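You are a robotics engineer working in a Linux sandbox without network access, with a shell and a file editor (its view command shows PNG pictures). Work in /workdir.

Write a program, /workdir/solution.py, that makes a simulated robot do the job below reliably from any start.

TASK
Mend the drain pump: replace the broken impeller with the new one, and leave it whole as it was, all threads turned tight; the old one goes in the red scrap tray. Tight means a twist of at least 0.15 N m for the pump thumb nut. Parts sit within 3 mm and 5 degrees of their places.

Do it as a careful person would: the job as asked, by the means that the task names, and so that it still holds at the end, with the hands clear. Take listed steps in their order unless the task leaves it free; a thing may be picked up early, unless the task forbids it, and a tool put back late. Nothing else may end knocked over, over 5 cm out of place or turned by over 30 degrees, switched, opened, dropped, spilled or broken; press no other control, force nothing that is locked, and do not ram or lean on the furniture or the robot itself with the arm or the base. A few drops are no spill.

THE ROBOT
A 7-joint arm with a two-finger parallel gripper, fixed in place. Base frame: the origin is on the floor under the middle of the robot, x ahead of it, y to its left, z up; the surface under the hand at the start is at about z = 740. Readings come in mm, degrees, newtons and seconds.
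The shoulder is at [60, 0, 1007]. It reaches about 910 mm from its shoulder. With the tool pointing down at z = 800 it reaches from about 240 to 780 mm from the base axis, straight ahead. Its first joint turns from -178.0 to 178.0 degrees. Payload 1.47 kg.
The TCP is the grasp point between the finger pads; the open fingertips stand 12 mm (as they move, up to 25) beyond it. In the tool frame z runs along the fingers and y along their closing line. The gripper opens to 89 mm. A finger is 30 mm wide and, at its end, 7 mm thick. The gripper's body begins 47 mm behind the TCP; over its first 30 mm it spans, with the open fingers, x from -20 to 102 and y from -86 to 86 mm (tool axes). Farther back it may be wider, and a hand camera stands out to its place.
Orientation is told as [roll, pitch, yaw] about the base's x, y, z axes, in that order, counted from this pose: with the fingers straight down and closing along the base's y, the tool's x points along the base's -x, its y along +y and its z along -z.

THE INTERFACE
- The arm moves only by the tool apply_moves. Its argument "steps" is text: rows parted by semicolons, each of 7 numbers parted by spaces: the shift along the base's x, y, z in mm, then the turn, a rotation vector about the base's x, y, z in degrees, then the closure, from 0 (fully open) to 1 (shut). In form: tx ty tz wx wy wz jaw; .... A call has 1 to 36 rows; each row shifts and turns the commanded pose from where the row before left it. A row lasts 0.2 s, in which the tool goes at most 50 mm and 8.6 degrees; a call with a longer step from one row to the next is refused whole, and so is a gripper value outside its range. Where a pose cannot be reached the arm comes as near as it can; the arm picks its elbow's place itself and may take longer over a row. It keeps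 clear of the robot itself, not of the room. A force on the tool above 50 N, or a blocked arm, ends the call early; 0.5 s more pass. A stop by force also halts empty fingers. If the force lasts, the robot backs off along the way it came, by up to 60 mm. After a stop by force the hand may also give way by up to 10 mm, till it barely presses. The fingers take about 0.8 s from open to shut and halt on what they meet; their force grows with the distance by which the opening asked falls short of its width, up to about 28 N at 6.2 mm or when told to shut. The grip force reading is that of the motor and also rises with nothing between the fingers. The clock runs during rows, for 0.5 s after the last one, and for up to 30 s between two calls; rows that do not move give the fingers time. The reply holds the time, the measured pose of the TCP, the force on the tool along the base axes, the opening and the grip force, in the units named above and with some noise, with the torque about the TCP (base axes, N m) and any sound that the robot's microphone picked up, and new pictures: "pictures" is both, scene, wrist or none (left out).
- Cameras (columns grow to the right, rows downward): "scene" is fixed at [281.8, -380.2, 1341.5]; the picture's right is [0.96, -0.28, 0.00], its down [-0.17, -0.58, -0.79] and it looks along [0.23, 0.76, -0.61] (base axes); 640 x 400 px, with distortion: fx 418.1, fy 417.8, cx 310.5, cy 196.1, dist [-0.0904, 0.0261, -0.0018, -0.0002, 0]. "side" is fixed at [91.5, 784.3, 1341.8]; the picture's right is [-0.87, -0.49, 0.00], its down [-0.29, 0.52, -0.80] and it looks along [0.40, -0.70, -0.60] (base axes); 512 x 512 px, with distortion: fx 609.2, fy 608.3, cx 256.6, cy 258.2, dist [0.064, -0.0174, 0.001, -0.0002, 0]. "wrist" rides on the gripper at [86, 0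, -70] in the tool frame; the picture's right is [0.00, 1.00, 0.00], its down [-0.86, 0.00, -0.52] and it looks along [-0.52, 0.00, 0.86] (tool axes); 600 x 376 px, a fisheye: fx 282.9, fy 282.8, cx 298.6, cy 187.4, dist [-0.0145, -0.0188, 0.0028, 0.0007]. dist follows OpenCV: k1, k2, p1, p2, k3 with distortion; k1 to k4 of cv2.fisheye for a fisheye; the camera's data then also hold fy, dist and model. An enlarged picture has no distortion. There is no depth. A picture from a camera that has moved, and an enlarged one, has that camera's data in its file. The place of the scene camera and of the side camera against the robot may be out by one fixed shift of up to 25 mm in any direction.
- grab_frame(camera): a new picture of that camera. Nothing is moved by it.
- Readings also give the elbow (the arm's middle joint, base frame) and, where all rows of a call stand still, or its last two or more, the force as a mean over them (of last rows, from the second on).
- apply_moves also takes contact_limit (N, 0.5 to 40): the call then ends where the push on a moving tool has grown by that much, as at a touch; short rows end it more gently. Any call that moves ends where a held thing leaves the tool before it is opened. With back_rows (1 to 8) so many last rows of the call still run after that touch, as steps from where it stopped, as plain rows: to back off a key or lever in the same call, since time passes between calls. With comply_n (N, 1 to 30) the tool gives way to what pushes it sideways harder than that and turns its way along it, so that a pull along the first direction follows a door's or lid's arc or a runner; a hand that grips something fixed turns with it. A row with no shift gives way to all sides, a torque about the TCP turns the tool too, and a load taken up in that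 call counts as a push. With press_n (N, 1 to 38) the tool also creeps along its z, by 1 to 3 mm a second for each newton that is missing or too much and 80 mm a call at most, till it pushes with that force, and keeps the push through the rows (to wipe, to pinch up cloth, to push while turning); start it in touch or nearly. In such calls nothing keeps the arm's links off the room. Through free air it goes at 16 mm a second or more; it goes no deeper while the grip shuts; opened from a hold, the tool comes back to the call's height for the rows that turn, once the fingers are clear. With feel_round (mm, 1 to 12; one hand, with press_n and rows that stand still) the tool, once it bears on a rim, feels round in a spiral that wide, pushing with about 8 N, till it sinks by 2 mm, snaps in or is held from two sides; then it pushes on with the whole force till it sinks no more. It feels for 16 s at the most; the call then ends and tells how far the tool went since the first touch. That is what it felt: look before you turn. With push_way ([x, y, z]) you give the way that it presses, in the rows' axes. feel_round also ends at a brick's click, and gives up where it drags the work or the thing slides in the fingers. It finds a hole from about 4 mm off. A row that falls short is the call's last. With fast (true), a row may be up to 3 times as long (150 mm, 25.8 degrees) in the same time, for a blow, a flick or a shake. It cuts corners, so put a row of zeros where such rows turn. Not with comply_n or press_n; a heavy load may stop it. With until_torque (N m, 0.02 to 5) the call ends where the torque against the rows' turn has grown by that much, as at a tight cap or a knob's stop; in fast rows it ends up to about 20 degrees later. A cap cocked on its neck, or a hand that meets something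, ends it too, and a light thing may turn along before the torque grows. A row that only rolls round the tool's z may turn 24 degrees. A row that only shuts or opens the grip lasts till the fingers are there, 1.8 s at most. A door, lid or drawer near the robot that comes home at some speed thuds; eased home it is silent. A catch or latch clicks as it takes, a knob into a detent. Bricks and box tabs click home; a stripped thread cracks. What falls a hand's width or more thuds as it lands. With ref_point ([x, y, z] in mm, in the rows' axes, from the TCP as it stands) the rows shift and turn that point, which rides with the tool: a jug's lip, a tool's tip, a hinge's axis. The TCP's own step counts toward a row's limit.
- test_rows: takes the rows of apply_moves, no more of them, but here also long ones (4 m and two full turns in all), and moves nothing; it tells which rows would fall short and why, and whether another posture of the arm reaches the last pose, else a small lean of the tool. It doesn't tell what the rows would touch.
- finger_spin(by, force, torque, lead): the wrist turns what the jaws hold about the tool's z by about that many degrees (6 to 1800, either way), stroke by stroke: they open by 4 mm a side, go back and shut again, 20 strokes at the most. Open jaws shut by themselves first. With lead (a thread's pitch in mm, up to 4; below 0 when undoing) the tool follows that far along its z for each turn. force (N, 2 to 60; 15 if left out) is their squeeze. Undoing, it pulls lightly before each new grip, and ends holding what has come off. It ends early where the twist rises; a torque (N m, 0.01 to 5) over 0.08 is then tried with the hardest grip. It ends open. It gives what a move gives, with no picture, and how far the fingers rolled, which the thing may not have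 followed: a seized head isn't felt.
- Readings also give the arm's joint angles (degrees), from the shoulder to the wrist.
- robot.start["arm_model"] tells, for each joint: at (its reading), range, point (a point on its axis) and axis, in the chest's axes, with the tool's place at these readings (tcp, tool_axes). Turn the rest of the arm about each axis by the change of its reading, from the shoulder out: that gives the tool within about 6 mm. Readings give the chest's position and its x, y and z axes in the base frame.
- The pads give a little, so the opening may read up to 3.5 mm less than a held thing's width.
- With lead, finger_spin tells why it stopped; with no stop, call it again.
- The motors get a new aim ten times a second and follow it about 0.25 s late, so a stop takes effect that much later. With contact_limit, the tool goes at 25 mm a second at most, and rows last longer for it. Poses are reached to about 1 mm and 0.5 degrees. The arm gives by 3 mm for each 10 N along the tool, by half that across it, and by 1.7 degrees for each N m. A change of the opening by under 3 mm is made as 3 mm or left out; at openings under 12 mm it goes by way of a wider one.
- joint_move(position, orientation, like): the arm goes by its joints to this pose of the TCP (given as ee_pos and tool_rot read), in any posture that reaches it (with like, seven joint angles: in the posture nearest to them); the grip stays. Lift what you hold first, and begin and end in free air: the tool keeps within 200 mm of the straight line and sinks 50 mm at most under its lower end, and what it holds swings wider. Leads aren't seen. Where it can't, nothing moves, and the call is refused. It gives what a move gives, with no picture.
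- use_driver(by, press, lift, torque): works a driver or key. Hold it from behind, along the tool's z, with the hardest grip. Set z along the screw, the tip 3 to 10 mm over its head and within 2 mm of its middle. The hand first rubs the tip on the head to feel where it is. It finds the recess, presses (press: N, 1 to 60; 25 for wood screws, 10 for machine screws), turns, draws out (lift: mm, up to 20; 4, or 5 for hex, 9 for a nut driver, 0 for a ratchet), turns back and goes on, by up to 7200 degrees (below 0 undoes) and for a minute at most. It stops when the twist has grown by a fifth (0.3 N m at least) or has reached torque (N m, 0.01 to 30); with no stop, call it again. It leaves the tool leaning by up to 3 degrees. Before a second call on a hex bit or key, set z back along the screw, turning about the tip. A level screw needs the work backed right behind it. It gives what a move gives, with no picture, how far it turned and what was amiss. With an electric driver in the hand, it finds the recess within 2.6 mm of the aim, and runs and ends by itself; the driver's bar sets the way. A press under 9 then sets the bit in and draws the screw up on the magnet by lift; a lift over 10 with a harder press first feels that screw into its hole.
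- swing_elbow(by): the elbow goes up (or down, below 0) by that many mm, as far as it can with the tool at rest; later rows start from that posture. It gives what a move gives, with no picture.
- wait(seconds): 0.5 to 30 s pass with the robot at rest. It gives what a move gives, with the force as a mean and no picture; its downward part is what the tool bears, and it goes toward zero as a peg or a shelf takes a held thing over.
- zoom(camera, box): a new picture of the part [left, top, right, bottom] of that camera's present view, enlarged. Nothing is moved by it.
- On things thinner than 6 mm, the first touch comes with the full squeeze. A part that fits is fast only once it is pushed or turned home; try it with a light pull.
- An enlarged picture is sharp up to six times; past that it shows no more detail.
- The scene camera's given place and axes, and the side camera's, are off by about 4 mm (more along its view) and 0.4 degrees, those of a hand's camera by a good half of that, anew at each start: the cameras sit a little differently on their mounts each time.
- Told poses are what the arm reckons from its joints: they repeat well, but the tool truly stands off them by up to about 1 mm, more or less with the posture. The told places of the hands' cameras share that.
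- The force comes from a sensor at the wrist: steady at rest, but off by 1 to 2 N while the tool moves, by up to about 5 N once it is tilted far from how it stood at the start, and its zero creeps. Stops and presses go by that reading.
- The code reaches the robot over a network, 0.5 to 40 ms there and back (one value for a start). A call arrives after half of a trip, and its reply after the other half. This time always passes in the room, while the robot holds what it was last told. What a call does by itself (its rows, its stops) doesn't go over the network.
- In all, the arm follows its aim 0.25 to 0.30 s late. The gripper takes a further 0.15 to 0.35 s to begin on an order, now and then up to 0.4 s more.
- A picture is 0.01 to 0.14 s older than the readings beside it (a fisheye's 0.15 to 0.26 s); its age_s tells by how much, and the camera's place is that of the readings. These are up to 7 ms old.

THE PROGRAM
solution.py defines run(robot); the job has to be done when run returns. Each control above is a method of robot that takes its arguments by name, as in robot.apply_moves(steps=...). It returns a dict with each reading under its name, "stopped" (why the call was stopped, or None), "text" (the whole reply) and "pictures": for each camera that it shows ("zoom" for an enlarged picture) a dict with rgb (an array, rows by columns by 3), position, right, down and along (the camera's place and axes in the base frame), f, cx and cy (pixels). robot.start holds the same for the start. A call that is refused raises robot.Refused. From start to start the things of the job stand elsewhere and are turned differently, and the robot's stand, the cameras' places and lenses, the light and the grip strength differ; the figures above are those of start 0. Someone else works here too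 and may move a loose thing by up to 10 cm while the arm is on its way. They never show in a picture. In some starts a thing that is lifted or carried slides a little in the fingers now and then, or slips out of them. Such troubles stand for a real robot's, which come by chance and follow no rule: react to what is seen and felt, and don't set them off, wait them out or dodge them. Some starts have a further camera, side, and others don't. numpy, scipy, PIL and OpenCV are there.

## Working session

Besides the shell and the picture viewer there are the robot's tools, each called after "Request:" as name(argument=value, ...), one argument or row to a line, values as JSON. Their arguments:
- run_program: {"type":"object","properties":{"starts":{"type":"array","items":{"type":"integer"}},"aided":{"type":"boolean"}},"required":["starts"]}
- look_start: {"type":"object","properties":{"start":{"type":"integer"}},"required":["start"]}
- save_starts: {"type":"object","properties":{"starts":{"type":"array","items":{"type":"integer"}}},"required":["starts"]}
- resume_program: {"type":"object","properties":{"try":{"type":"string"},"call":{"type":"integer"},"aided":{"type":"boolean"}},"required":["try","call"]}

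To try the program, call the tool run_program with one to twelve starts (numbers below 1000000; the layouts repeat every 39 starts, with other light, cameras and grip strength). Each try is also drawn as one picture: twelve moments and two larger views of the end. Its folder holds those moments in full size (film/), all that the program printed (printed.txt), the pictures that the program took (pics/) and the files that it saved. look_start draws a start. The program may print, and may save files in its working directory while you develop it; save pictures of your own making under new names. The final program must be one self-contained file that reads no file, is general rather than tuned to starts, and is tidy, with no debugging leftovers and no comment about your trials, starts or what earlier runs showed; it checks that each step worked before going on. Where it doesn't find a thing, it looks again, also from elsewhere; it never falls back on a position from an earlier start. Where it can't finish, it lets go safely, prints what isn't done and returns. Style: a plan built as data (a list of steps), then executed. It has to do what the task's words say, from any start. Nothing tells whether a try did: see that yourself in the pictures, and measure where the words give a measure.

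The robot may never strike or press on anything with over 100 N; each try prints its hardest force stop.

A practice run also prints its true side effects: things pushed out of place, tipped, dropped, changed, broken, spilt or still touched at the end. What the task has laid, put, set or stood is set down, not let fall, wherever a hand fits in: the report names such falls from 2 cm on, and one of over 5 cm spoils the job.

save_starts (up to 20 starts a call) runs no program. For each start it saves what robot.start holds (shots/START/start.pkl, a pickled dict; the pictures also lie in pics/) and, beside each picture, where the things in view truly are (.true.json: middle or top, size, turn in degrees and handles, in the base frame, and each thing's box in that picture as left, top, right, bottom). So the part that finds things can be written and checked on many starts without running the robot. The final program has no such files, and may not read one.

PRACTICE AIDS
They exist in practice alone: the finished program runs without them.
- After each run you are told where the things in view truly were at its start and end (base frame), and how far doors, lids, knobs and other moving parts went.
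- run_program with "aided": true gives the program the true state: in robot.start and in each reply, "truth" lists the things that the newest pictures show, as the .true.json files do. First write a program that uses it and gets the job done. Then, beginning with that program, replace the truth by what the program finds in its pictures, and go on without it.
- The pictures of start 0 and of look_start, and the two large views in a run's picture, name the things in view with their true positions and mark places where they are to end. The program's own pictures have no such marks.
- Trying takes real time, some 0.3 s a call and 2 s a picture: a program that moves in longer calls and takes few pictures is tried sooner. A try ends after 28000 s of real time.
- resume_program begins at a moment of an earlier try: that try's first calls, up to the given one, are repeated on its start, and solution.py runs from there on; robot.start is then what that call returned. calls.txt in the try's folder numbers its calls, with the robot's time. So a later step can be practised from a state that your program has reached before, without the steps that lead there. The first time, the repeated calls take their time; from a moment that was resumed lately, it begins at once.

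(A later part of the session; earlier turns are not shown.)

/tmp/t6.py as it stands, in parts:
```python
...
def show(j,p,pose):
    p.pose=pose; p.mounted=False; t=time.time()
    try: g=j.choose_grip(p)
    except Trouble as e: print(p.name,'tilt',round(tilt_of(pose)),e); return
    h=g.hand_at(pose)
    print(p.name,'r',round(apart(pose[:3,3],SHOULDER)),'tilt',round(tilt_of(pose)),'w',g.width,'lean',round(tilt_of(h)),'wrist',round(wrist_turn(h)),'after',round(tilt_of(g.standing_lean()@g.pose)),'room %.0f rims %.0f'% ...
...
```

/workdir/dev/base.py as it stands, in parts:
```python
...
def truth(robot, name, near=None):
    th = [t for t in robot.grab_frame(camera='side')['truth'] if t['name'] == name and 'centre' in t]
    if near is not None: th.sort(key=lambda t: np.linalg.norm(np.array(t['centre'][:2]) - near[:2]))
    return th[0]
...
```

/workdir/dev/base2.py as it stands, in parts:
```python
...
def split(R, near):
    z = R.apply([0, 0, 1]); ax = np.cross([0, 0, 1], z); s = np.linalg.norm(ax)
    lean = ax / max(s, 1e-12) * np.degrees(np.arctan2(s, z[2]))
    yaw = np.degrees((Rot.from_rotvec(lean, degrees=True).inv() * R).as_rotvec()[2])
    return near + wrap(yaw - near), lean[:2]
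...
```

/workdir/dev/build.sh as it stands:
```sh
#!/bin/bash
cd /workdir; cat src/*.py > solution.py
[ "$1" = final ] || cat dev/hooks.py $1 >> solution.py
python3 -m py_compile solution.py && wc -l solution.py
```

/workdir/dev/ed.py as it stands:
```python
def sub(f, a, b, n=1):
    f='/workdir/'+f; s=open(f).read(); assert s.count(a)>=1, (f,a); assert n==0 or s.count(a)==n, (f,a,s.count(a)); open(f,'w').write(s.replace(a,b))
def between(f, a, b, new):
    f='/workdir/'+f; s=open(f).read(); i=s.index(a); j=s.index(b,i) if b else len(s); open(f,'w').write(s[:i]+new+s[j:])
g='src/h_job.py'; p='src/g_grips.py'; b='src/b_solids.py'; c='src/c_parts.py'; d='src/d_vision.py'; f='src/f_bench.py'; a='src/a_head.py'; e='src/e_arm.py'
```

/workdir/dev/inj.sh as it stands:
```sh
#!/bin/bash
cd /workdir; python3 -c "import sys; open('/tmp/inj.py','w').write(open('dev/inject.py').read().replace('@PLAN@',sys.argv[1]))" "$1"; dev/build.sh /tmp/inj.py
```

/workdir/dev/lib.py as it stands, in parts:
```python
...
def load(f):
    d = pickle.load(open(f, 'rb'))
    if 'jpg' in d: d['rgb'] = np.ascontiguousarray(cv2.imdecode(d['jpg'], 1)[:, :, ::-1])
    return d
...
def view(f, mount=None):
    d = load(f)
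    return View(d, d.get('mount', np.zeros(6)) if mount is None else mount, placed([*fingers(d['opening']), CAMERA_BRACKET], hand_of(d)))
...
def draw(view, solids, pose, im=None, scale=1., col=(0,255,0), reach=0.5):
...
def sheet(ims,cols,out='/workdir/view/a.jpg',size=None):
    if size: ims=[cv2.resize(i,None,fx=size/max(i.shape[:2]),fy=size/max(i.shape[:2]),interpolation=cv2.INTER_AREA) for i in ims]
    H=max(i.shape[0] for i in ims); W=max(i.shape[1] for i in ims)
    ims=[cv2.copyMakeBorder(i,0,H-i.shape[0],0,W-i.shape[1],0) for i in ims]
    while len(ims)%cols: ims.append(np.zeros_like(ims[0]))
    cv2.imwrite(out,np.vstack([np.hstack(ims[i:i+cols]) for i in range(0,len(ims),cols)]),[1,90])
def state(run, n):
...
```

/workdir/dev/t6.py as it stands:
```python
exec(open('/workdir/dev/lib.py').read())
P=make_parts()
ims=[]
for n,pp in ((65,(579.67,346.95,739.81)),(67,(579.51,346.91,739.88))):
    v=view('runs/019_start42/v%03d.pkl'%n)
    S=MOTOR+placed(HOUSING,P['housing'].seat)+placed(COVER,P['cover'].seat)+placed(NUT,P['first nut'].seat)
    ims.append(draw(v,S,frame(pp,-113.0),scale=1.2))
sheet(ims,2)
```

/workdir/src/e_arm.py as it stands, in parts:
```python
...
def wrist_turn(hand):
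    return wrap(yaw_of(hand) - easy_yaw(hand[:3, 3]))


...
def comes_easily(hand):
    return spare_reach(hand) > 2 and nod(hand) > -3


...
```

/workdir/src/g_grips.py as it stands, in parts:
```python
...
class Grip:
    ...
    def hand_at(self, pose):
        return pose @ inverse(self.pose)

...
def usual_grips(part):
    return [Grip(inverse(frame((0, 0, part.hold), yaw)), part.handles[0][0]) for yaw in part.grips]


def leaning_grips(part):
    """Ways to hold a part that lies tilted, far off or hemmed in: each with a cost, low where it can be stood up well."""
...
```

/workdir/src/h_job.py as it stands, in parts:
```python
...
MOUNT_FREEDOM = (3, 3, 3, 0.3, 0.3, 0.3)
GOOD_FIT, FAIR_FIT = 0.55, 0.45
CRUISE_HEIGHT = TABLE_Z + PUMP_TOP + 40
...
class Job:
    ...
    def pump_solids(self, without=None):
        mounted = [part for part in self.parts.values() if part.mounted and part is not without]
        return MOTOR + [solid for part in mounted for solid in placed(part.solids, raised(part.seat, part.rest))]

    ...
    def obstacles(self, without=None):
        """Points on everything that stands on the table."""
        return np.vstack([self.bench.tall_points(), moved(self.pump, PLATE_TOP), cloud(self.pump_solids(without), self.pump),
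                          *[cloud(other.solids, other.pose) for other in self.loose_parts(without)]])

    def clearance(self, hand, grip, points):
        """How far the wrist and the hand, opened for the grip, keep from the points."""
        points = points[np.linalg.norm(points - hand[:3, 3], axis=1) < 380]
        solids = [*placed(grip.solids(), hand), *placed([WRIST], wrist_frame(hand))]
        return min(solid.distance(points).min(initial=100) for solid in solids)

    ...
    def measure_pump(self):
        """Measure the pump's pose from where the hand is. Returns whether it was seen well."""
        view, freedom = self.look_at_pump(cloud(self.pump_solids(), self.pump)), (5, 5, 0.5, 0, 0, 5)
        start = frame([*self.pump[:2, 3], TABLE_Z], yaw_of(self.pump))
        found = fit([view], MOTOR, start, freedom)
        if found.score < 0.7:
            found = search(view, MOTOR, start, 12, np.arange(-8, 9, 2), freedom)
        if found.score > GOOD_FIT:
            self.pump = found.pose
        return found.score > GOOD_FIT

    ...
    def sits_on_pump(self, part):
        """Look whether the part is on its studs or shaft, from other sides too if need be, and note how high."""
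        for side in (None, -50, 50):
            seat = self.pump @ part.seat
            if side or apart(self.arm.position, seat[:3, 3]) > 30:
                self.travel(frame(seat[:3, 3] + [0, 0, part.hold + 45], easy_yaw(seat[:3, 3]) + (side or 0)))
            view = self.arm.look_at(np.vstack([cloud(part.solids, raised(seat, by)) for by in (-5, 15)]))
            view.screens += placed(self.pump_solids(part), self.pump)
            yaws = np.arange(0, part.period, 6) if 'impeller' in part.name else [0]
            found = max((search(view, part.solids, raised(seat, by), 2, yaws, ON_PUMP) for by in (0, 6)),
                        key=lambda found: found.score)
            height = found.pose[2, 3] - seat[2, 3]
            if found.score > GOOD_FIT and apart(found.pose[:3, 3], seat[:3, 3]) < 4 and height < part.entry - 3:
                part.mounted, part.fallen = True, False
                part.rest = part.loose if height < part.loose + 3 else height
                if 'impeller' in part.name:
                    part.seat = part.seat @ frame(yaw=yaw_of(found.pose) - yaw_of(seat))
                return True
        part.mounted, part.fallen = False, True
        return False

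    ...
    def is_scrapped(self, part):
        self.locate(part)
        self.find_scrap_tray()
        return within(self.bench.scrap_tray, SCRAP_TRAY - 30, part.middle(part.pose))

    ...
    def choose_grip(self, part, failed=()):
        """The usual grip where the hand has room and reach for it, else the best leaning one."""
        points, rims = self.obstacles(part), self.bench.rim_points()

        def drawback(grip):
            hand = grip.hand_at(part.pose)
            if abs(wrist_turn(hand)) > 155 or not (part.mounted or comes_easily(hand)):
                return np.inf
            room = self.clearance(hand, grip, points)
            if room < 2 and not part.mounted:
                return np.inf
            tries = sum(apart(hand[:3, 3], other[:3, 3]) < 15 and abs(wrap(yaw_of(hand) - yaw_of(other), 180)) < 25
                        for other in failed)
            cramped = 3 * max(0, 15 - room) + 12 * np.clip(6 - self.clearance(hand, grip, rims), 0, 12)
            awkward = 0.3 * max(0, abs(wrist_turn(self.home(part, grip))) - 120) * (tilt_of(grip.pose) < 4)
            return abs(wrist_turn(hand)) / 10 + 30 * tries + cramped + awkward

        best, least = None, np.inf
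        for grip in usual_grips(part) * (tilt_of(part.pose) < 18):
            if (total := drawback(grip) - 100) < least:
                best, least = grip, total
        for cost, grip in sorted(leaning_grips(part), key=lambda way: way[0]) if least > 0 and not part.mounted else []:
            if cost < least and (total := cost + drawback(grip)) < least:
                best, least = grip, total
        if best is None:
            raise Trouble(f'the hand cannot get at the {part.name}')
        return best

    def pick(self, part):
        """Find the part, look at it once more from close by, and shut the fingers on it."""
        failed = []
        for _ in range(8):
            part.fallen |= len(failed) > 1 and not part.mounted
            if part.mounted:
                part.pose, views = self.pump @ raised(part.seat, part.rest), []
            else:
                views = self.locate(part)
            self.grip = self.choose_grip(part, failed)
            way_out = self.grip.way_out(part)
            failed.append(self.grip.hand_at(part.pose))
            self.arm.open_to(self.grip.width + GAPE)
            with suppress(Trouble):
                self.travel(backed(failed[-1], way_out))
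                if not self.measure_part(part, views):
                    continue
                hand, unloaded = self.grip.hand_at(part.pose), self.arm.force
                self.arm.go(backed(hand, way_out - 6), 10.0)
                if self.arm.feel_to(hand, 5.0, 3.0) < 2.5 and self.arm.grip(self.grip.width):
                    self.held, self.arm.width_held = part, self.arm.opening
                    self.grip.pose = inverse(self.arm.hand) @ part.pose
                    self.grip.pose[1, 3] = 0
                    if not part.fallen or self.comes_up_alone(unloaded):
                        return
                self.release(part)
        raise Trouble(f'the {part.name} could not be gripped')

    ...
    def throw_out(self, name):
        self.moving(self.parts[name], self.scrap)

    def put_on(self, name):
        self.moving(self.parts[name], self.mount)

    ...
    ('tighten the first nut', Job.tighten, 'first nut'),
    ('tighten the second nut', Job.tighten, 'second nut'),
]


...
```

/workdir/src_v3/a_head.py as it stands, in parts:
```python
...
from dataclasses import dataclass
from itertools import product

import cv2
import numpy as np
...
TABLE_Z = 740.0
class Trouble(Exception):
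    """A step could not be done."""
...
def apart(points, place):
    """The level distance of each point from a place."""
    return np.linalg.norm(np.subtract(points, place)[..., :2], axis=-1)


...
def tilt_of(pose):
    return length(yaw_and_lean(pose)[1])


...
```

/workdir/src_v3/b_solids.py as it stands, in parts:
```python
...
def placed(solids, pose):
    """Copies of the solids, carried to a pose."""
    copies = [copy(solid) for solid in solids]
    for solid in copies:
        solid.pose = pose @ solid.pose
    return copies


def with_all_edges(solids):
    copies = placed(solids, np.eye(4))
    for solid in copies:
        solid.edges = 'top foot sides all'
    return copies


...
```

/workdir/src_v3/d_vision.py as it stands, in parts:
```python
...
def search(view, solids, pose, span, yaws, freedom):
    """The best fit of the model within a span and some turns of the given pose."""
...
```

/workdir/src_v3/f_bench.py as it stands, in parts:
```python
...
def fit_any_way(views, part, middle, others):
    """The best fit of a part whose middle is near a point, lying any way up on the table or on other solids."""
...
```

```bash
cd /workdir && python3 /tmp/t6.py | cut -c1-110 && dev/inj.sh '[["first nut",1],["second nut",2],["housing",2],["cover",1],["new impeller",1]]'
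```

```text
first nut r 542 tilt 91 w 21 lean 5 wrist 22 after 81 room 15 rims 7 own -0.2 3.1s
[424. 568. 740.] 5.920235663275646
first nut r 445 tilt 92 w 21 lean 0 wrist 30 after 82 room 2 rims 65 own -0.4 5.7s
first nut r 676 tilt 69 w 21 lean 0 wrist 22 after 59 room 12 rims 42 own -3.2 3.4s
housing r 633 tilt 89 w 58 lean 15 wrist 9 after 19 room 16 rims 10 own -1.6 0.1s
new impeller r 660 tilt 0 w 15 lean 0 wrist 63 after 0 room 42 rims 38 own 0.0 0.0s
new impeller r 760 tilt 0 w 15 lean 15 wrist 15 after 0 room 75 rims 17 own -0.2 0.5s
new impeller r 860 tilt 0 w 15 lean 40 wrist 0 after 0 room 13 rims 35 own -0.1 0.9s
new impeller r 870 tilt 0 w 15 lean 50 wrist -15 after 0 room 28 rims 43 own 0.0 1.0s
new impeller r 880 tilt 0 w 15 lean 55 wrist -15 after 0 room 20 rims 43 own 0.0 0.9s
first nut r 596 tilt 68 w 23.7 lean 20 wrist 6 after 33 room 16 rims 50 own 0.4 0.9s
first nut r 546 tilt 68 w 21 lean 0 wrist 2 after 58 room 16 rims 7 own -2.1 4.3s
first nut r 545 tilt 68 w 21 lean 0 wrist 2 after 58 room 16 rims 7 own -2.1 4.2s
first nut r 468 tilt 92 w 23.7 lean 15 wrist 8 after 22 room 11 rims 6 own 0.4 0.9s
first nut r 488 tilt 92 w 23.7 lean 15 wrist 8 after 52 room 13 rims 7 own 0.4 0.4s
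housing r 481 tilt 180 w 58 lean 25 wrist -59 after 100 room 100 rims 91 own -0.1 0.9s
housing r 481 tilt 180 w 58 lean 25 wrist -30 after 100 room 100 rims 67 own -0.1 0.6s
housing r 481 tilt 180 w 58 lean 25 wrist 0 after 100 room 62 rims 54 own -0.1 0.5s
housing r 481 tilt 180 w 58 lean 25 wrist 15 after 100 room 65 rims 45 own -0.1 0.7s
1817 solution.py
```

Request:
run_program(
  starts=[100,102,103,104,105,106],
  aided=true,
)

```text
start 100: the program ran to its end; ended at 1070 s after 342 calls; force stops 0; side effects: none; picture: runs/030_start100/film.png
truly, at the start (base frame, mm): pump motor middle [662.0, 304.0, 797.0], turned -49.0 degrees; pump housing middle [653.0, 296.0, 818.0], turned -49.0 degrees; pump cover middle [662.0, 304.0, 851.0], turned -49.0 degrees; new impeller middle [555.0, 531.0, 755.0], turned 47.0 degrees; pump thumb nut middle [630.0, 342.0, 850.0], turned -49.0 degrees; pump thumb nut middle [695.0, 266.0, 850.0], turned -49.0 degrees; red scrap tray top [631.0, 73.0, 744.0], turned -79.0 degrees; red scrap tray middle [631.0, 73.0, 747.0], turned -79.0 degrees
truly, at the end (base frame, mm): pump motor middle [662.0, 304.0, 797.0], turned -49.0 degrees; pump housing middle [653.0, 296.0, 818.0], turned -49.0 degrees; pump cover middle [662.0, 304.0, 851.0], turned -49.0 degrees; new impeller middle [555.0, 531.0, 755.0], turned 47.0 degrees; pump thumb nut middle [189.0, 61.0, 57.0], turned -77.0 degrees; pump thumb nut middle [695.0, 266.0, 850.0], turned -49.0 degrees; red scrap tray top [631.0, 73.0, 744.0], turned -79.0 degrees; leaflet middle [901.0, 265.0, 873.0], turned -96.0 degrees; red scrap tray middle [631.0, 73.0, 747.0], turned -79.0 degrees; parts tray middle [598.0, 585.0, 747.0], turned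 -98.0 degrees
The first nut slipped out of the fingers.
Stopped: the first nut was not found. Not done: take the first nut off; undo the second nut; take the second nut off; take the cover off; take the housing off; put the old impeller in the scrap tray; press the new impeller on; put the housing on; put the cover on; put the first nut on; screw the first nut down; put the second nut on; screw the second nut down; tighten the first nut; tighten the second nut.

start 102: the program ran to its end; ended at 374 s after 177 calls; force stops 0; side effects: none; picture: runs/030_start102/film.png
truly, at the start (base frame, mm): pump motor middle [505.0, 293.0, 797.0], turned -116.0 degrees; pump housing middle [494.0, 299.0, 818.0], turned -116.0 degrees; pump cover middle [505.0, 293.0, 851.0], turned -116.0 degrees; new impeller middle [601.0, 497.0, 755.0], turned 73.0 degrees; pump thumb nut middle [527.0, 338.0, 850.0], turned -116.0 degrees; pump thumb nut middle [483.0, 248.0, 850.0], turned -116.0 degrees; red scrap tray top [573.0, 92.0, 744.0], turned -97.0 degrees; parts tray middle [527.0, 559.0, 747.0], turned -104.0 degrees
truly, at the end (base frame, mm): pump motor middle [505.0, 293.0, 797.0], turned -116.0 degrees; pump housing middle [494.0, 299.0, 818.0], turned -116.0 degrees; pump cover middle [505.0, 293.0, 851.0], turned -116.0 degrees; new impeller middle [641.0, 378.0, 751.0], turned 94.0 degrees; pump thumb nut middle [556.0, 310.0, 759.0], turned -20.0 degrees; pump thumb nut middle [483.0, 249.0, 850.0], turned -116.0 degrees; red scrap tray top [573.0, 92.0, 744.0], turned -97.0 degrees; red scrap tray middle [573.0, 92.0, 747.0], turned -97.0 degrees; parts tray middle [527.0, 559.0, 747.0], turned -104.0 degrees; leaflet middle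 [842.0, 257.0, 873.0], turned -89.0 degrees
The new impeller slipped out of the fingers.
The first nut slipped out of the fingers.
Stopped: the hand cannot get at the first nut. Not done: take the first nut off; undo the second nut; take the second nut off; take the cover off; take the housing off; put the old impeller in the scrap tray; press the new impeller on; put the housing on; put the cover on; put the first nut on; screw the first nut down; put the second nut on; screw the second nut down; tighten the first nut; tighten the second nut.

start 103: the program ran to its end; ended at 1611 s after 794 calls; force stops 0; side effects: pump nut1 on the floor; picture: runs/030_start103/film.png
truly, at the start (base frame, mm): pump motor middle [528.0, 306.0, 797.0], turned -106.0 degrees; pump housing middle [516.0, 310.0, 818.0], turned -106.0 degrees; pump cover middle [528.0, 306.0, 851.0], turned -106.0 degrees; new impeller middle [563.0, 558.0, 755.0], turned -27.0 degrees; pump thumb nut middle [542.0, 354.0, 850.0], turned -106.0 degrees; pump thumb nut middle [515.0, 258.0, 850.0], turned -106.0 degrees; red scrap tray top [523.0, 90.0, 744.0], turned -78.0 degrees; red scrap tray middle [523.0, 90.0, 747.0], turned -78.0 degrees
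truly, at the end (base frame, mm): pump motor middle [526.0, 307.0, 797.0], turned -106.0 degrees; pump housing middle [515.0, 310.0, 818.0], turned -106.0 degrees; pump cover middle [527.0, 307.0, 851.0], turned -106.0 degrees; new impeller middle [526.0, 307.0, 819.0], turned -16.0 degrees; pump thumb nut middle [540.0, 355.0, 850.0], turned 110.0 degrees; pump thumb nut middle [368.0, 167.0, 10.0], turned 178.0 degrees; broken impeller middle [524.0, 94.0, 755.0], turned -106.0 degrees; red scrap tray top [523.0, 90.0, 744.0], turned -78.0 degrees; red scrap tray middle [523.0, 90.0, 747.0], turned -78.0 degrees; leaflet middle [794.0, 283.0, 873.0], turned -102.0 degrees; parts tray middle [483.0, 578.0, 747.0], turned -85.0 degrees
The new impeller slipped out of the fingers.
The first nut slipped out of the fingers.
The cover slipped out of the fingers.
The housing slipped out of the fingers.
The second nut slipped out of the fingers.
Stopped: the second nut could not be gripped. Not done: put the second nut on; screw the second nut down; tighten the first nut; tighten the second nut.

start 104: the program ran to its end; ended at 1336 s after 584 calls; force stops 0; side effects: none; picture: runs/030_start104/film.png
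truly, at the start (base frame, mm): pump motor middle [602.0, 284.0, 797.0], turned -85.0 degrees; pump housing middle [590.0, 283.0, 818.0], turned -85.0 degrees; pump cover middle [602.0, 284.0, 851.0], turned -85.0 degrees; new impeller middle [597.0, 585.0, 755.0], turned 4.0 degrees; pump thumb nut middle [598.0, 334.0, 850.0], turned -85.0 degrees; pump thumb nut middle [607.0, 234.0, 850.0], turned -85.0 degrees; red scrap tray top [553.0, 89.0, 744.0], turned -105.0 degrees
truly, at the end (base frame, mm): pump motor middle [600.0, 284.0, 797.0], turned -85.0 degrees; pump housing middle [580.0, 278.0, 823.0], turned -86.0 degrees; pump cover middle [450.0, 330.0, 757.0], turned -85.0 degrees; new impeller middle [600.0, 284.0, 819.0], turned -85.0 degrees; pump thumb nut middle [524.0, -67.0, 750.0], turned -23.0 degrees; pump thumb nut middle [474.0, 222.0, 750.0], turned 125.0 degrees; broken impeller middle [549.0, 92.0, 755.0], turned -85.0 degrees; red scrap tray top [554.0, 91.0, 744.0], turned -105.0 degrees; red scrap tray middle [554.0, 91.0, 747.0], turned -105.0 degrees; leaflet middle [842.0, 313.0, 873.0], turned -94.0 degrees; parts tray middle [592.0, 599.0, 747.0], turned -88.0 degrees
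The new impeller slipped out of the fingers.
The first nut slipped out of the fingers.
The first nut slipped out of the fingers.
The cover slipped out of the fingers.
The housing slipped out of the fingers.
Stopped: the hand cannot get at the housing. Not done: put the housing on; put the cover on; put the first nut on; screw the first nut down; put the second nut on; screw the second nut down; tighten the first nut; tighten the second nut.

start 105: the program ran to its end; ended at 1626 s after 413 calls; force stops 0; side effects: pump nut0 on the floor; picture: runs/030_start105/film.png
truly, at the start (base frame, mm): pump motor middle [545.0, 355.0, 797.0], turned -66.0 degrees; pump housing middle [533.0, 349.0, 818.0], turned -66.0 degrees; pump cover middle [545.0, 355.0, 851.0], turned -66.0 degrees; new impeller middle [609.0, 564.0, 755.0], turned 92.0 degrees; pump thumb nut middle [524.0, 400.0, 850.0], turned -66.0 degrees; pump thumb nut middle [565.0, 309.0, 850.0], turned -66.0 degrees; red scrap tray top [640.0, 128.0, 744.0], turned -109.0 degrees
truly, at the end (base frame, mm): pump motor middle [545.0, 355.0, 797.0], turned -66.0 degrees; pump housing middle [533.0, 350.0, 818.0], turned -66.0 degrees; pump cover middle [545.0, 355.0, 851.0], turned -66.0 degrees; new impeller middle [702.0, 233.0, 751.0], turned 32.0 degrees; pump thumb nut middle [334.0, 860.0, 12.0], turned -5.0 degrees; pump thumb nut middle [565.0, 309.0, 850.0], turned -66.0 degrees; red scrap tray top [640.0, 128.0, 744.0], turned -109.0 degrees; red scrap tray middle [640.0, 128.0, 747.0], turned -109.0 degrees; parts tray middle [587.0, 611.0, 747.0], turned -83.0 degrees; leaflet middle [867.0, 294.0, 873.0], turned -86.0 degrees
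The new impeller slipped out of the fingers.
The first nut slipped out of the fingers.
Stopped: the first nut was not found. Not done: take the first nut off; undo the second nut; take the second nut off; take the cover off; take the housing off; put the old impeller in the scrap tray; press the new impeller on; put the housing on; put the cover on; put the first nut on; screw the first nut down; put the second nut on; screw the second nut down; tighten the first nut; tighten the second nut.

start 106: the program ran to its end; ended at 1959 s after 939 calls; force stops 0; side effects: none; picture: runs/030_start106/film.png
truly, at the start (base frame, mm): pump motor middle [548.0, 279.0, 797.0], turned -75.0 degrees; pump housing middle [535.0, 276.0, 818.0], turned -75.0 degrees; pump cover middle [548.0, 279.0, 851.0], turned -75.0 degrees; new impeller middle [614.0, 556.0, 755.0], turned -12.0 degrees; pump thumb nut middle [534.0, 328.0, 850.0], turned -75.0 degrees; pump thumb nut middle [561.0, 231.0, 850.0], turned -75.0 degrees; red scrap tray top [559.0, 75.0, 744.0], turned -76.0 degrees; red scrap tray middle [559.0, 75.0, 747.0], turned -76.0 degrees
truly, at the end (base frame, mm): pump motor middle [547.0, 278.0, 797.0], turned -76.0 degrees; pump housing middle [535.0, 275.0, 818.0], turned -76.0 degrees; pump cover middle [547.0, 278.0, 851.0], turned 104.0 degrees; new impeller middle [547.0, 278.0, 819.0], turned -76.0 degrees; pump thumb nut middle [534.0, 326.0, 850.0], turned -2.0 degrees; pump thumb nut middle [559.0, 229.0, 850.0], turned 175.0 degrees; broken impeller middle [534.0, 111.0, 755.0], turned -81.0 degrees; red scrap tray top [559.0, 75.0, 744.0], turned -75.0 degrees; red scrap tray middle [559.0, 75.0, 747.0], turned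 -75.0 degrees; leaflet middle [876.0, 331.0, 873.0], turned -100.0 degrees; parts tray middle [579.0, 572.0, 747.0], turned -97.0 degrees
The new impeller slipped out of the fingers.
The first nut slipped out of the fingers.
The cover slipped out of the fingers.
The housing slipped out of the fingers.
The second nut slipped out of the fingers.
The pump is mended.
```

```bash
cd /workdir && for r in 100 105; do echo == $r; python3 dev/ev.py 030_start$r "first nut" 0 14 | cut -c1-170; done; echo == 103;  python3 dev/ev.py 030_start103 "second nut" 0 30 | cut -c1-170
```

```text
== 100
    INJECT drop first nut row 11 of 19
       !['heard: thud, thud, thud, thud']
158 #release #pick #look_near v014 | TRUE nut(189,61,57 y-77 t67)
168 v015 v016 v017 |  ANYWAY first nut [645. 379. 750.] -> [644.8 384.6 737.4] tilt 105 az 131 score 0.00 ev -20
171 v018 |  ANYWAY first nut [555. 533. 750.] -> [550.4 531.5 754.1] tilt 55 az -175 score 0.39 ev 31
202 #survey v019 v020 v021 v022 v023 v024 #look_near v025 v026 v027 v028 |  ANYWAY first nut [728. 292. 750.] -> [734.4 290.4 753.5] tilt 90 az 36 score 0.00 ev -0
205 v029 |  ANYWAY first nut [666. 374. 750.] -> [673.2 359.9 751.4] tilt 83 az -139 score 0.47 ev 29
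209 v030 |  ANYWAY first nut [826. 82. 774.] -> [824.8 72. 751. ] tilt 93 az -5 score 0.44 ev 29
221 #look_near v031 v032 v033 v034 |  ANYWAY first nut [730. 298. 750.] -> [720.4 306. 753.5] tilt 90 az 36 score 0.00 ev -0
235 #look_near v035 v036 v037 v038 |  ANYWAY first nut [705. 320. 752.] -> [702. 320.3 754.1] tilt 18 az 0 score 0.00 ev -0
238 v039 |  ANYWAY first nut [729. 290. 750.] -> [735.8 291.7 748.5] tilt 81 az 39 score 0.36 ev 12
241 v040 |  ANYWAY first nut [827. 80. 774.] -> [824.9 73.7 753.8] tilt 93 az -5 score 0.41 ev 25
244 v041 |  ANYWAY first nut [639. 272. 834.] -> [632.7 284.5 843.8] tilt 96 az 131 score 0.53 ev 30
258 #look_near v042 v043 v044 v045 |  ANYWAY first nut [732. 266. 750.] -> [723.5 256.8 750.6] tilt 74 az -166 score 0.30 ev -11
== 105
    INJECT drop first nut row 10 of 22
       !['heard: thud, thud, thud']
226 #release #pick #look_near v023 | TRUE nut(334,860,12 y-5 t90)
239 v024 v025 v026 |  ANYWAY first nut [499. 415. 750.] -> [515.2 425.1 750.9] tilt 96 az 114 score 0.30 ev -7
242 v027 |  ANYWAY first nut [601. 327. 750.] -> [596.6 342.1 752.5] tilt 171 az 40 score 0.30 ev -6
245 v028 |  ANYWAY first nut [509. 329. 750.] -> [509.6 332.4 750.1] tilt 82 az 25 score 0.36 ev 5
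248 v029 |  ANYWAY first nut [537. 279. 750.] -> [528.3 289.7 739.6] tilt 100 az -157 score 0.00 ev -13
280 #survey v030 v031 v032 v033 v034 v035 #look_near v036 v037 v038 v039 |  ANYWAY first nut [604. 310. 750.] -> [610.4 319.6 753.5] tilt 90 az 18 score 0.00 ev -0
283 v040 |  ANYWAY first nut [700. 236. 762.] -> [695.1 239.1 759.6] tilt 42 az -58 score 0.45 ev 26
286 v041 |  ANYWAY first nut [554. 438. 750.] -> [551.5 446.3 754.3] tilt 123 az -66 score 0.30 ev -12
300 #look_near v042 v043 v044 v045 |  ANYWAY first nut [486. 402. 750.] -> [476.5 403.4 749. ] tilt 55 az 114 score 0.34 ev 5
303 v046 |  ANYWAY first nut [506. 334. 786.] -> [502.1 345.1 754.2] tilt 95 az 24 score 0.41 ev 25
306 v047 |  ANYWAY first nut [530. 280. 774.] -> [529.2 285.8 738.2] tilt 96 az -156 score 0.00 ev -25
322 #look_near v048 v049 v050 v051 |  ANYWAY first nut [496. 413. 750.] -> [506.1 416.7 751.7] tilt 61 az 115 score 0.31 ev -6
== 103
    INJECT drop second nut row 15 of 19
       !['heard: thud, thud, thud']
1083 #release #sits_on_pump v109 | TRUE nut(368,167,10 y178 t180)
1094 v110 v111 |  -> sits_on_pump True
```

```bash
cd /workdir && echo == 102; python3 dev/ev.py 030_start102 "first nut" 0 10 | cut -c1-170; echo == 104;  python3 dev/ev.py 030_start104 "housing" 0 30 | cut -c1-170; grep -h INJECT runs/030*/log.txt | cut -c13- | tr '\n' ';'
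```

```text
== 102
    INJECT drop first nut row 2 of 12
       !['heard: thud']
228 #release #sits_on_pump v023 | TRUE nut(556,310,759 y-20 t90)
239 v024 v025 |  -> sits_on_pump False
256 #pick #look_near v026 v027 v028 v029 |  ANYWAY first nut [556. 311. 750.] -> [557. 310.4 758.6] tilt 90 az 70 score 0.61 ev 136
== 104
    INJECT drop housing row 17 of 20
844 #release #sits_on_pump v092 | TRUE hou(580,278,823 y-86 t21)
859 v093 v094 |  -> sits_on_pump False
877 #pick #look_near v095 v096 v097 v098 |  ANYWAY housing [621. 246. 858.] -> [609.3 263.1 886.3] tilt 68 az -150 score 0.29 ev -45
880 v099 |  ANYWAY housing [581. 310. 834.] -> [591.2 278.9 826.9] tilt 21 az -166 score 0.86 ev 984
first nut row 11 of 19;new impeller row 7 of 9;first nut row 2 of 12;new impeller row 3 of 10;first nut row 8 of 12;cover row 10 of 15;housing row 14 of 24;second nut row 15 of 19;new impeller row 11 of 12;first nut row 5 of 11;cover row 10 of 14;housing row 17 of 20;new impeller row 15 of 19;first nut row 10 of 22;new impeller row 5 of 10;first nut row 4 of 11;cover row 19 of 21;housing row 7 of 23;second nut row 13 of 16;
```

```bash
cd /workdir && python3 - <<'EOF'
import glob,re,json
for f in sorted(glob.glob('runs/02[7-9]*/log.txt')+glob.glob('runs/030*/log.txt')):
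    L=open(f).read().split('\n')
    for i,l in enumerate(L):
        if l.startswith('INJECT') and 'nut' in l:
            prev=[x for x in L[:i] if x.startswith('  t')][-1]; nxt=L[i+1]
            p0=json.loads(re.search(r'-> (\[.*?\])',prev)[1]); p1=json.loads(re.search(r'-> (\[.*?\])',nxt)[1])
            pump=[x for x in L[:i] if 'PUMP' in x][-1]; pp=[float(v) for v in re.search(r'\[(.*?)\]',pump)[1].split()]
            pics=[x for x in L[i:] if 'PIC' in x][:3]
            t=[m for x in pics for m in re.findall(r'nut\([^)]*\)',x) if ',850 ' not in m]
            print(f[5:-8],l[12:],'from',[round(p0[k]-pp[k]) for k in range(3)],'to',[round(p1[k]-pp[k]) for k in range(3)],'pump',[round(v) for v in pp[:2]],sorted(set(t))[:2], 'thud' if 'thud' in nxt else '')
EOF
sed -n 1083,1100p runs/030_start103/log.txt | grep -E "search|->  ?s" | cut -c1-120
```

```text
027_start109 first nut row 11 of 14 from [-19, 47, 152] to [123, -50, 57] pump [530, 391] [] 
027_start82 first nut row 3 of 11 from [-24, 43, 152] to [-84, 83, 121] pump [478, 297] ['nut(408,379,752 y-140 t90)'] thud
027_start83 first nut row 8 of 11 from [-29, 40, 151] to [-91, 100, 56] pump [457, 290] ['nut(401,416,752 y-107 t90)'] 
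027_start84 first nut row 1 of 12 from [-12, 48, 150] to [25, 79, 133] pump [575, 275] ['nut(660,305,751 y104 t67)'] thud
027_start85 first nut row 3 of 11 from [-7, 50, 151] to [-30, 109, 115] pump [404, 214] ['nut(407,286,759 y-109 t90)'] thud
027_start86 first nut row 8 of 15 from [16, 46, 151] to [-108, 43, 65] pump [691, 251] ['nut(151,473,12 y141 t90)'] thud
028_start88 second nut row 21 of 22 from [-3, -50, 151] to [-54, -104, 113] pump [636, 304] ['nut(498,341,750 y136 t0)', 'nut(636,203,750 y-70 t180)'] thud
028_start89 second nut row 18 of 22 from [10, -48, 152] to [-101, -98, 56] pump [576, 271] ['nut(126,-47,12 y140 t90)', 'nut(546,402,750 y-44 t0)'] thud
028_start90 second nut row 10 of 20 from [-1, -50, 151] to [49, -95, 56] pump [582, 290] ['nut(463,342,750 y147 t0)', 'nut(682,176,752 y8 t90)'] thud
028_start91 second nut row 19 of 20 from [-1, -49, 151] to [35, -131, 55] pump [620, 232] ['nut(510,151,750 y-64 t0)', 'nut(616,134,751 y-65 t68)'] 
028_start92 second nut row 13 of 22 from [-1, -50, 152] to [-59, -111, 105] pump [580, 272] ['nut(496,-19,751 y-39 t67)', 'nut(605,402,750 y-89 t0)'] 
028_start93 second nut row 4 of 22 from [-2, -50, 151] to [-30, -74, 158] pump [599, 231] ['nut(486,304,750 y115 t0)', 'nut(529,72,752 y38 t90)'] thud
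029_start94 first nut row 3 of 11 from [8, 50, 150] to [36, 98, 90] pump [448, 304] ['nut(465,390,753 y156 t100)'] 
029_start95 first nut row 8 of 12 from [-9, 50, 152] to [-108, 81, 57] pump [521, 213] ['nut(417,318,752 y140 t90)'] 
029_start96 first nut row 9 of 11 from [-4, 50, 151] to [23, 138, 55] pump [475, 276] ['nut(489,463,752 y113 t90)'] 
029_start97 first nut row 3 of 11 from [18, 47, 151] to [57, 89, 84] pump [456, 292] ['nut(495,364,757 y-95 t0)'] thud
029_start98 first nut row 10 of 13 from [-29, 40, 151] to [91, 99, 57] pump [431, 231] ['nut(550,294,750 y45 t180)'] 
029_start99 first nut row 3 of 15 from [31, 39, 151] to [32, -63, 166] pump [620, 339] ['nut(686,195,751 y-128 t67)'] 
030_start100 first nut row 11 of 19 from [-32, 37, 151] to [-83, 91, 105] pump [662, 305] ['nut(189,61,57 y-77 t67)'] thud
030_start102 first nut row 2 of 12 from [22, 45, 151] to [83, 27, 117] pump [507, 294] ['nut(556,310,759 y-20 t90)'] thud
030_start103 first nut row 8 of 12 from [13, 48, 151] to [-78, 107, 55] pump [528, 307] ['nut(488,397,755 y-155 t153)'] 
030_start103 second nut row 15 of 19 from [-78, -120, 47] to [-14, -48, 157] pump [526, 307] ['nut(368,167,10 y178 t180)'] thud
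030_start104 first nut row 5 of 11 from [-5, 50, 151] to [-27, 118, 65] pump [601, 285] ['nut(740,478,750 y-137 t180)'] thud
030_start105 first nut row 10 of 22 from [-20, 46, 151] to [-14, -78, 163] pump [545, 357] ['nut(334,860,12 y-5 t90)'] thud
030_start106 first nut row 4 of 11 from [-13, 48, 152] to [-13, 110, 66] pump [548, 280] ['nut(486,535,755 y150 t67)'] thud
030_start106 second nut row 13 of 16 from [83, -105, 47] to [13, -48, 157] pump [548, 280] ['nut(737,136,754 y80 t105)'] thud
    search n=2 [515.37 260.37 839.57] -105.6 [0. 0.] score 0.46
    search n=2 [510.71 258.54 845.75] -105.6 [0. 0.] score 0.49
    search n=2 [511.52 261.41 838.44] -105.6 [0. 0.] score 0.48
    search n=2 [510.42 257.6  846.13] -105.6 [0. 0.] score 0.49
    search n=2 [512.84 258.96 840.94] -105.61 [0. 0.] score 0.53
    search n=2 [510.38 257.6  846.25] -105.59 [0. 0.] score 0.60
    -> sits_on_pump True
```

```bash
cd /workdir && python3 - <<'EOF'
import glob,re,json,collections,numpy as np
S=collections.defaultdict(list)
for f in sorted(glob.glob('runs/02[4-9]*/log.txt')+glob.glob('runs/030*/log.txt')):
    L=open(f).read().split('\n')
    for i,l in enumerate(L):
        if l.startswith('# sits_on_pump'):
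            name=l[17:-2].split()[-1]; sc=[]; k=i+1
            while k<len(L) and '-> sits_on_pump' not in L[k]:
                if 'search' in L[k]: sc.append(float(L[k].split()[-1]))
                k+=1
            if k<len(L): S[name,L[k].split()[-1]].append((round(max(sc[-2:]),2) if 'True' in L[k] else max(sc),len(sc)//2))
for k,v in S.items(): print(k,len(v),sorted(v)[:8] if k[1]=='True' else sorted(v)[-6:], 'median',np.median([x[0] for x in v]))
EOF
```

```text
('impeller', 'True') 29 [(0.55, 1), (0.84, 1), (0.85, 1), (0.91, 1), (0.92, 1), (0.93, 1), (0.93, 1), (0.95, 1)] median 0.97
('housing', 'True') 22 [(0.94, 1), (0.94, 1), (0.95, 1), (0.96, 1), (0.97, 1), (0.97, 1), (0.97, 1), (0.97, 1)] median 0.98
('cover', 'True') 23 [(0.97, 1), (0.97, 1), (0.98, 1), (0.98, 1), (0.98, 1), (0.99, 1), (0.99, 1), (0.99, 1)] median 0.99
('nut', 'True') 45 [(0.6, 3), (0.81, 1), (0.99, 1), (0.99, 1), (0.99, 1), (0.99, 1), (0.99, 1), (1.0, 1)] median 1.0
('housing', 'False') 4 [(0.3, 3), (0.34, 3), (0.36, 3), (0.41, 3)] median 0.35
('nut', 'False') 7 [(0.42, 3), (0.49, 3), (0.51, 3), (0.53, 3), (0.53, 3), (0.54, 3)] median 0.51
('cover', 'False') 2 [(0.36, 3), (0.46, 3)] median 0.41000000000000003
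('impeller', 'False') 2 [(0.38, 3), (0.42, 3)] median 0.4
```

```bash
cd /workdir && grep -nE "PIC|^# (throw|put_on|scrap|is_scr|screw|tighten|take_off|find_scrap)|INJECT" runs/030_start106/log.txt | sed -E 's/PIC (v[0-9]+) [a-z]+ .*(bro\([^)]*\)).*/\1 \2/; s/PIC (v[0-9]+).*/\1/' | awk '{k=$0; sub(/^[0-9]+: +v[0-9]+ ?/,"",k); if (k!="" && k!=last) print; if (k!="") last=k}' | cut -c1-100 | head -40; grep -l "search.*score 0.55" runs/02[4-9]*/log.txt | while read f; do grep -B3 -A0 "sits_on_pump True" $f | grep -q "score 0.55" && echo $f; done
```

```text
68:INJECT drop new impeller row 5 of 10
205:# take_off ['first nut']
223:INJECT drop first nut row 4 of 11
404:# take_off ['second nut']
434:# take_off ['cover']
452:INJECT drop cover row 19 of 21
503:# take_off ['housing']
511:  v049 bro(548,280,819 y-75 t0)
536:# throw_out ['old impeller']
543:  v051 bro(548,280,819 y-75 t0)
556:# scrap []
559:  v052 bro(557,74,780 y-75 t0)
571:# is_scrapped ['old impeller']
575:  v054 bro(558,75,755 y-75 t0)
577:# find_scrap_tray []
579:  v055 bro(558,75,755 y-75 t0)
581:# put_on ['new impeller']
585:  v056 bro(558,75,755 y-75 t0)
633:# put_on ['housing']
638:  v061 bro(558,75,755 y-75 t0)
654:INJECT drop housing row 7 of 23
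663:  v063 bro(534,111,755 y-81 t0)
715:# put_on ['cover']
720:  v072 bro(534,111,755 y-81 t0)
757:# put_on ['first nut']
762:  v077 bro(534,111,755 y-81 t0)
803:# screw_down ['first nut']
809:  v083 bro(534,111,755 y-81 t0)
905:# put_on ['second nut']
910:  v084 bro(534,111,755 y-81 t0)
926:INJECT drop second nut row 13 of 16
932:  v086 bro(534,111,755 y-81 t0)
1253:# screw_down ['second nut']
1261:  v150 bro(534,111,755 y-81 t0)
1350:# tighten ['first nut']
1360:  v151 bro(534,111,755 y-81 t0)
1372:# tighten ['second nut']
1381:  v152 bro(534,111,755 y-81 t0)
runs/027_start109/log.txt
```

```bash
cd /workdir && for d in runs/02[0-6]_*; do python3 - $d <<'EOF'
import sys,re,numpy as np
d=sys.argv[1]
try: L=open(d+'/log.txt').read().split('\n')
except: sys.exit()
last={}; out=[]; stage=''; touched=set()
for l in L:
    if l.startswith('# pick') or l.startswith('# look_near'): stage=l[2:]
    if 'GRIP' in l and 'None' in l: touched.add(re.search(r"'(.*?)'",stage)[1] if "'" in stage else '')
    if 'PIC' in l:
        for n,x,y,z in re.findall(r'(new|cov|hou|bro|mot)\((-?\d+),(-?\d+),(\d+)',l):
            p=np.array([x,y,z],float)
            if n in last and p[2]<760 and last[n][2]<760 and np.linalg.norm(p-last[n])>15: out.append(f"{n} {last[n][:2].astype(int).tolist()}->{p[:2].astype(int).tolist()} r{np.hypot(p[0]-60,p[1]):.0f} @{stage[:30]}")
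            if n=='mot' and n in last and np.linalg.norm(p-last[n])>15: out.append('PUMP MOVED')
            last[n]=p
if out: print(d[5:],out)
EOF
done; ls runs | cut -c1-3 | uniq -c | tail -14 | tr '\n' ' '
```

```text
024_start47 ["new [677, 563]->[775, 646] r964 @look_near ['new impeller']"]
024_start51 ["cov [642, -90]->[697, -12] r637 @look_near ['cover']"]
025_start47 ["new [569, 341]->[495, 325] r543 @pick ['first nut']"]
025_start70 ["new [577, 687]->[638, 722] r925 @look_near ['new impeller']"]
026_start78 ["hou [332, 238]->[341, 185] r336 @look_near ['housing']"]
      1 017       1 018       3 019       1 020       1 021       1 022       1 023      12 024      12 025       6 026       6 027       6 028       6 029       6 030 
```

```bash
cd /workdir && for r in 024_start47 025_start70; do echo == $r; grep -nE "new\(|^# |held thing|heard" runs/$r/log.txt | sed -E 's/PIC (v[0-9]+) [a-z]+ .*(new\([^)]*\)).*/\1 \2/; s/ F \[.*\[(.heard|.stopp)/ \1/' | cut -c1-130 | sed -n 3,24p; tail -2 runs/$r/printed.txt | cut -c1-120; done; python3 -c "
import json
for r in ('024_start47','025_start70'):
    t=json.load(open('/workdir/runs/'+r+'/truth.json')); print({k:(v['centre'],v['yaw']) for k,v in t.items() if 'tray' in k or 'motor' in k})"
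```

```text
== 024_start47
3:# survey []
5:  v001 new(677,563,755 y-112 t0)
7:  v002 new(677,563,755 y-112 t0)
9:  v003 new(677,563,755 y-112 t0)
11:  v004 new(677,563,755 y-112 t0)
13:  v005 new(677,563,755 y-112 t0)
15:  v006 new(677,563,755 y-112 t0)
19:# calibrate []
23:  v007 new(677,563,755 y-112 t0)
25:  v008 new(677,563,755 y-112 t0)
28:  v009 new(677,563,755 y-112 t0)
31:  v010 new(677,563,755 y-112 t0)
35:# unscrew ['first nut']
39:# measure_pump []
40:  v011 new(677,563,755 y-112 t0)
124:# release ['first nut']
127:# take_off ['first nut']
128:# pick ['first nut']
133:# measure_pump []
134:  v012 new(677,563,755 y-112 t0)
142:# lift_off ['first nut']
144:# set_down []
The new impeller slipped out of the fingers.
Stopped: the hand did not get to [786. 660. 910.]. Not done: press the new impeller on; put the housing on; put the cove
== 025_start70
3:# survey []
5:  v001 new(577,687,755 y117 t0)
7:  v002 new(577,687,755 y117 t0)
9:  v003 new(577,687,755 y117 t0)
11:  v004 new(577,687,755 y117 t0)
13:  v005 new(577,687,755 y117 t0)
15:  v006 new(577,687,755 y117 t0)
19:# calibrate []
21:  v007 new(577,687,755 y117 t0)
23:  v008 new(577,687,755 y117 t0)
26:  v009 new(577,687,755 y117 t0)
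29:  v010 new(577,687,755 y117 t0)
38:# look_near ['new impeller']
42:  v011 new(577,687,755 y117 t0)
44:# pick ['new impeller']
45:# look_near ['new impeller']
47:  v012 new(577,687,755 y117 t0)
52:  v013 new(577,687,755 y117 t0)
59:# release ['new impeller']
62:# look_near ['new impeller']
65:  v014 new(638,722,755 y115 t0)
Stopped: the new impeller lies out of reach. Not done: bring the new impeller within reach; undo the first nut; take the
{'pump motor': ([693.0, 252.0, 797.0], -111.0), 'red scrap tray': ([658.0, 28.0, 747.0], -77.0), 'parts tray': ([623.0, 526.0, 747.0], -79.0)}
{'pump motor': ([532.0, 390.0, 797.0], -68.0), 'red scrap tray': ([582.0, 168.0, 747.0], -106.0), 'parts tray': ([581.0, 688.0, 747.0], -107.0)}
```

```bash
cd /workdir && grep -B6 "sits_on_pump True" runs/027_start109/log.txt | grep -B4 -A2 "score 0.55" | cut -c1-200; cat > /tmp/e3.py <<'EOF'
exec(open('/workdir/dev/ed.py').read())
sub(g,"GOOD_FIT, FAIR_FIT = 0.55, 0.45","CLEAR_FIT, GOOD_FIT, FAIR_FIT = 0.7, 0.55, 0.45")
sub(g,"        if found.score < 0.7:\n","        if found.score < CLEAR_FIT:\n")
sub(g,"if found.score > GOOD_FIT and apart(found.pose[:3, 3], seat[:3, 3]) < 4 and height < part.entry - 3:",
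      "if found.score > CLEAR_FIT and apart(found.pose[:3, 3], seat[:3, 3]) < 4 and -3 < height < part.entry - 3:")
between(g,'''        best, least = None, np.inf
''','''    def pick(self, part):''','''        aloft = part.pose[2, 3] > TABLE_Z + 50
        usual = usual_grips(part) if tilt_of(part.pose) < (40 if aloft else 18) else []
        least, best = min(((drawback(grip) - 100, grip) for grip in usual), key=itemgetter(0), default=(np.inf, None))
        if least > 0 and not part.mounted:
            for cost, grip in sorted(leaning_grips(part), key=itemgetter(0)):
                total = cost + drawback(grip) if cost < least else np.inf
                if total < least:
                    least, best = total, grip
        if least == np.inf:
            raise Trouble(f'the hand cannot get at the {part.name}')
        return best

''')
sub(a,"from itertools import product\n","from itertools import product\nfrom operator import itemgetter\n")
sub(g,'''    def put_on(self, name):
''','''    def keep_scrapped(self, name):
        if not self.is_scrapped(self.parts[name]):
            self.throw_out(name)

    def put_on(self, name):
''')
sub(g,'''    ('tighten the second nut', Job.tighten, 'second nut'),
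''','''    ('tighten the second nut', Job.tighten, 'second nut'),
    ('see that the old impeller has stayed in the scrap tray', Job.keep_scrapped, 'old impeller'),
''')
EOF
python3 /tmp/e3.py; cat > /tmp/t7.py <<'EOF'
exec(open('/tmp/t6.py').read().split('j,p,_,_=')[0])
j,p,_,vs=state('030_start104',95); c=view('runs/030_start104/v099.pkl'); c.screens+=placed(j.pump_solids(),j.pump)
r=fit_any_way([c,*vs],p,np.array([581,310,834.]),placed(j.pump_solids(),j.pump)); show(j,p,r.pose)
pts=j.obstacles(p)
for g in usual_grips(p):
    h=g.hand_at(p.pose); print(round(wrist_turn(h)),comes_easily(h),round(j.clearance(h,g,pts),1))
sheet([draw(c,with_all_edges(p.solids),r.pose)],1,size=700)
EOF
python3 /tmp/t7.py
```

```text
  t769.8 1x [0.0, 0.0, 0.0, 0.0, 0.0, 0.0] j0.65  -> [529.8, 391.7, 868.9] [-0.1, 0.2, -158.6] F [0.42, 0.48, -0.19] T [-0.03, 0.06, -0.01] op 30.4 j [38, 32, 2, 89, -1, 59, 19] 
  t771.3 5x [-0.1, -0.1, 20.4, 0.0, 0.0, 0.0] j0.65 {'contact_limit': 8.0} -> [530.0, 391.9, 889.4] [-0.1, 0.2, -158.6] F [0.2, 0.4, -0.1] T [-0.01, 0.04, 0.0] op 30.4 j [38, 31, 2, 87, -1, 62, 19] 
# sits_on_pump ['new impeller']
  PIC v061 zoom mot(532,390,797 y-68 t0) hou(700,256,756 y-8 t0) cov(751,125,757 y172 t0) new(535,384,827 y108 t35) nut(666,342,750 y-16 t0) nut(607,282,750 y-12 t0) bro(583,169,755 y-67 t0)
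    search n=6 [532.68 390.32 804.61] -62.25 [0. 0.] score 0.55
    search n=6 [532.73 390.17 812.95] -62.17 [0. 0.] score 0.49
    -> sits_on_pump True
housing r 606 tilt 21 w 58 lean 21 wrist -72 after 0 room 10 rims 78 own -0.1 0.1s
108 True 10.1
-158 True 0.6
-72 True 10.1
22 True 0.6
```

View /workdir/view/a.jpg

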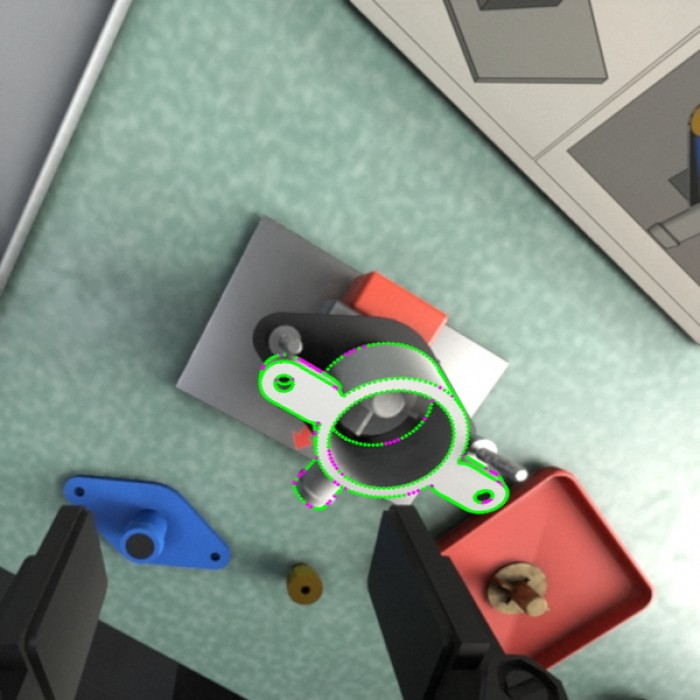

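```bash
cd /workdir && dev/build.sh
```

```text
1792 solution.py
```

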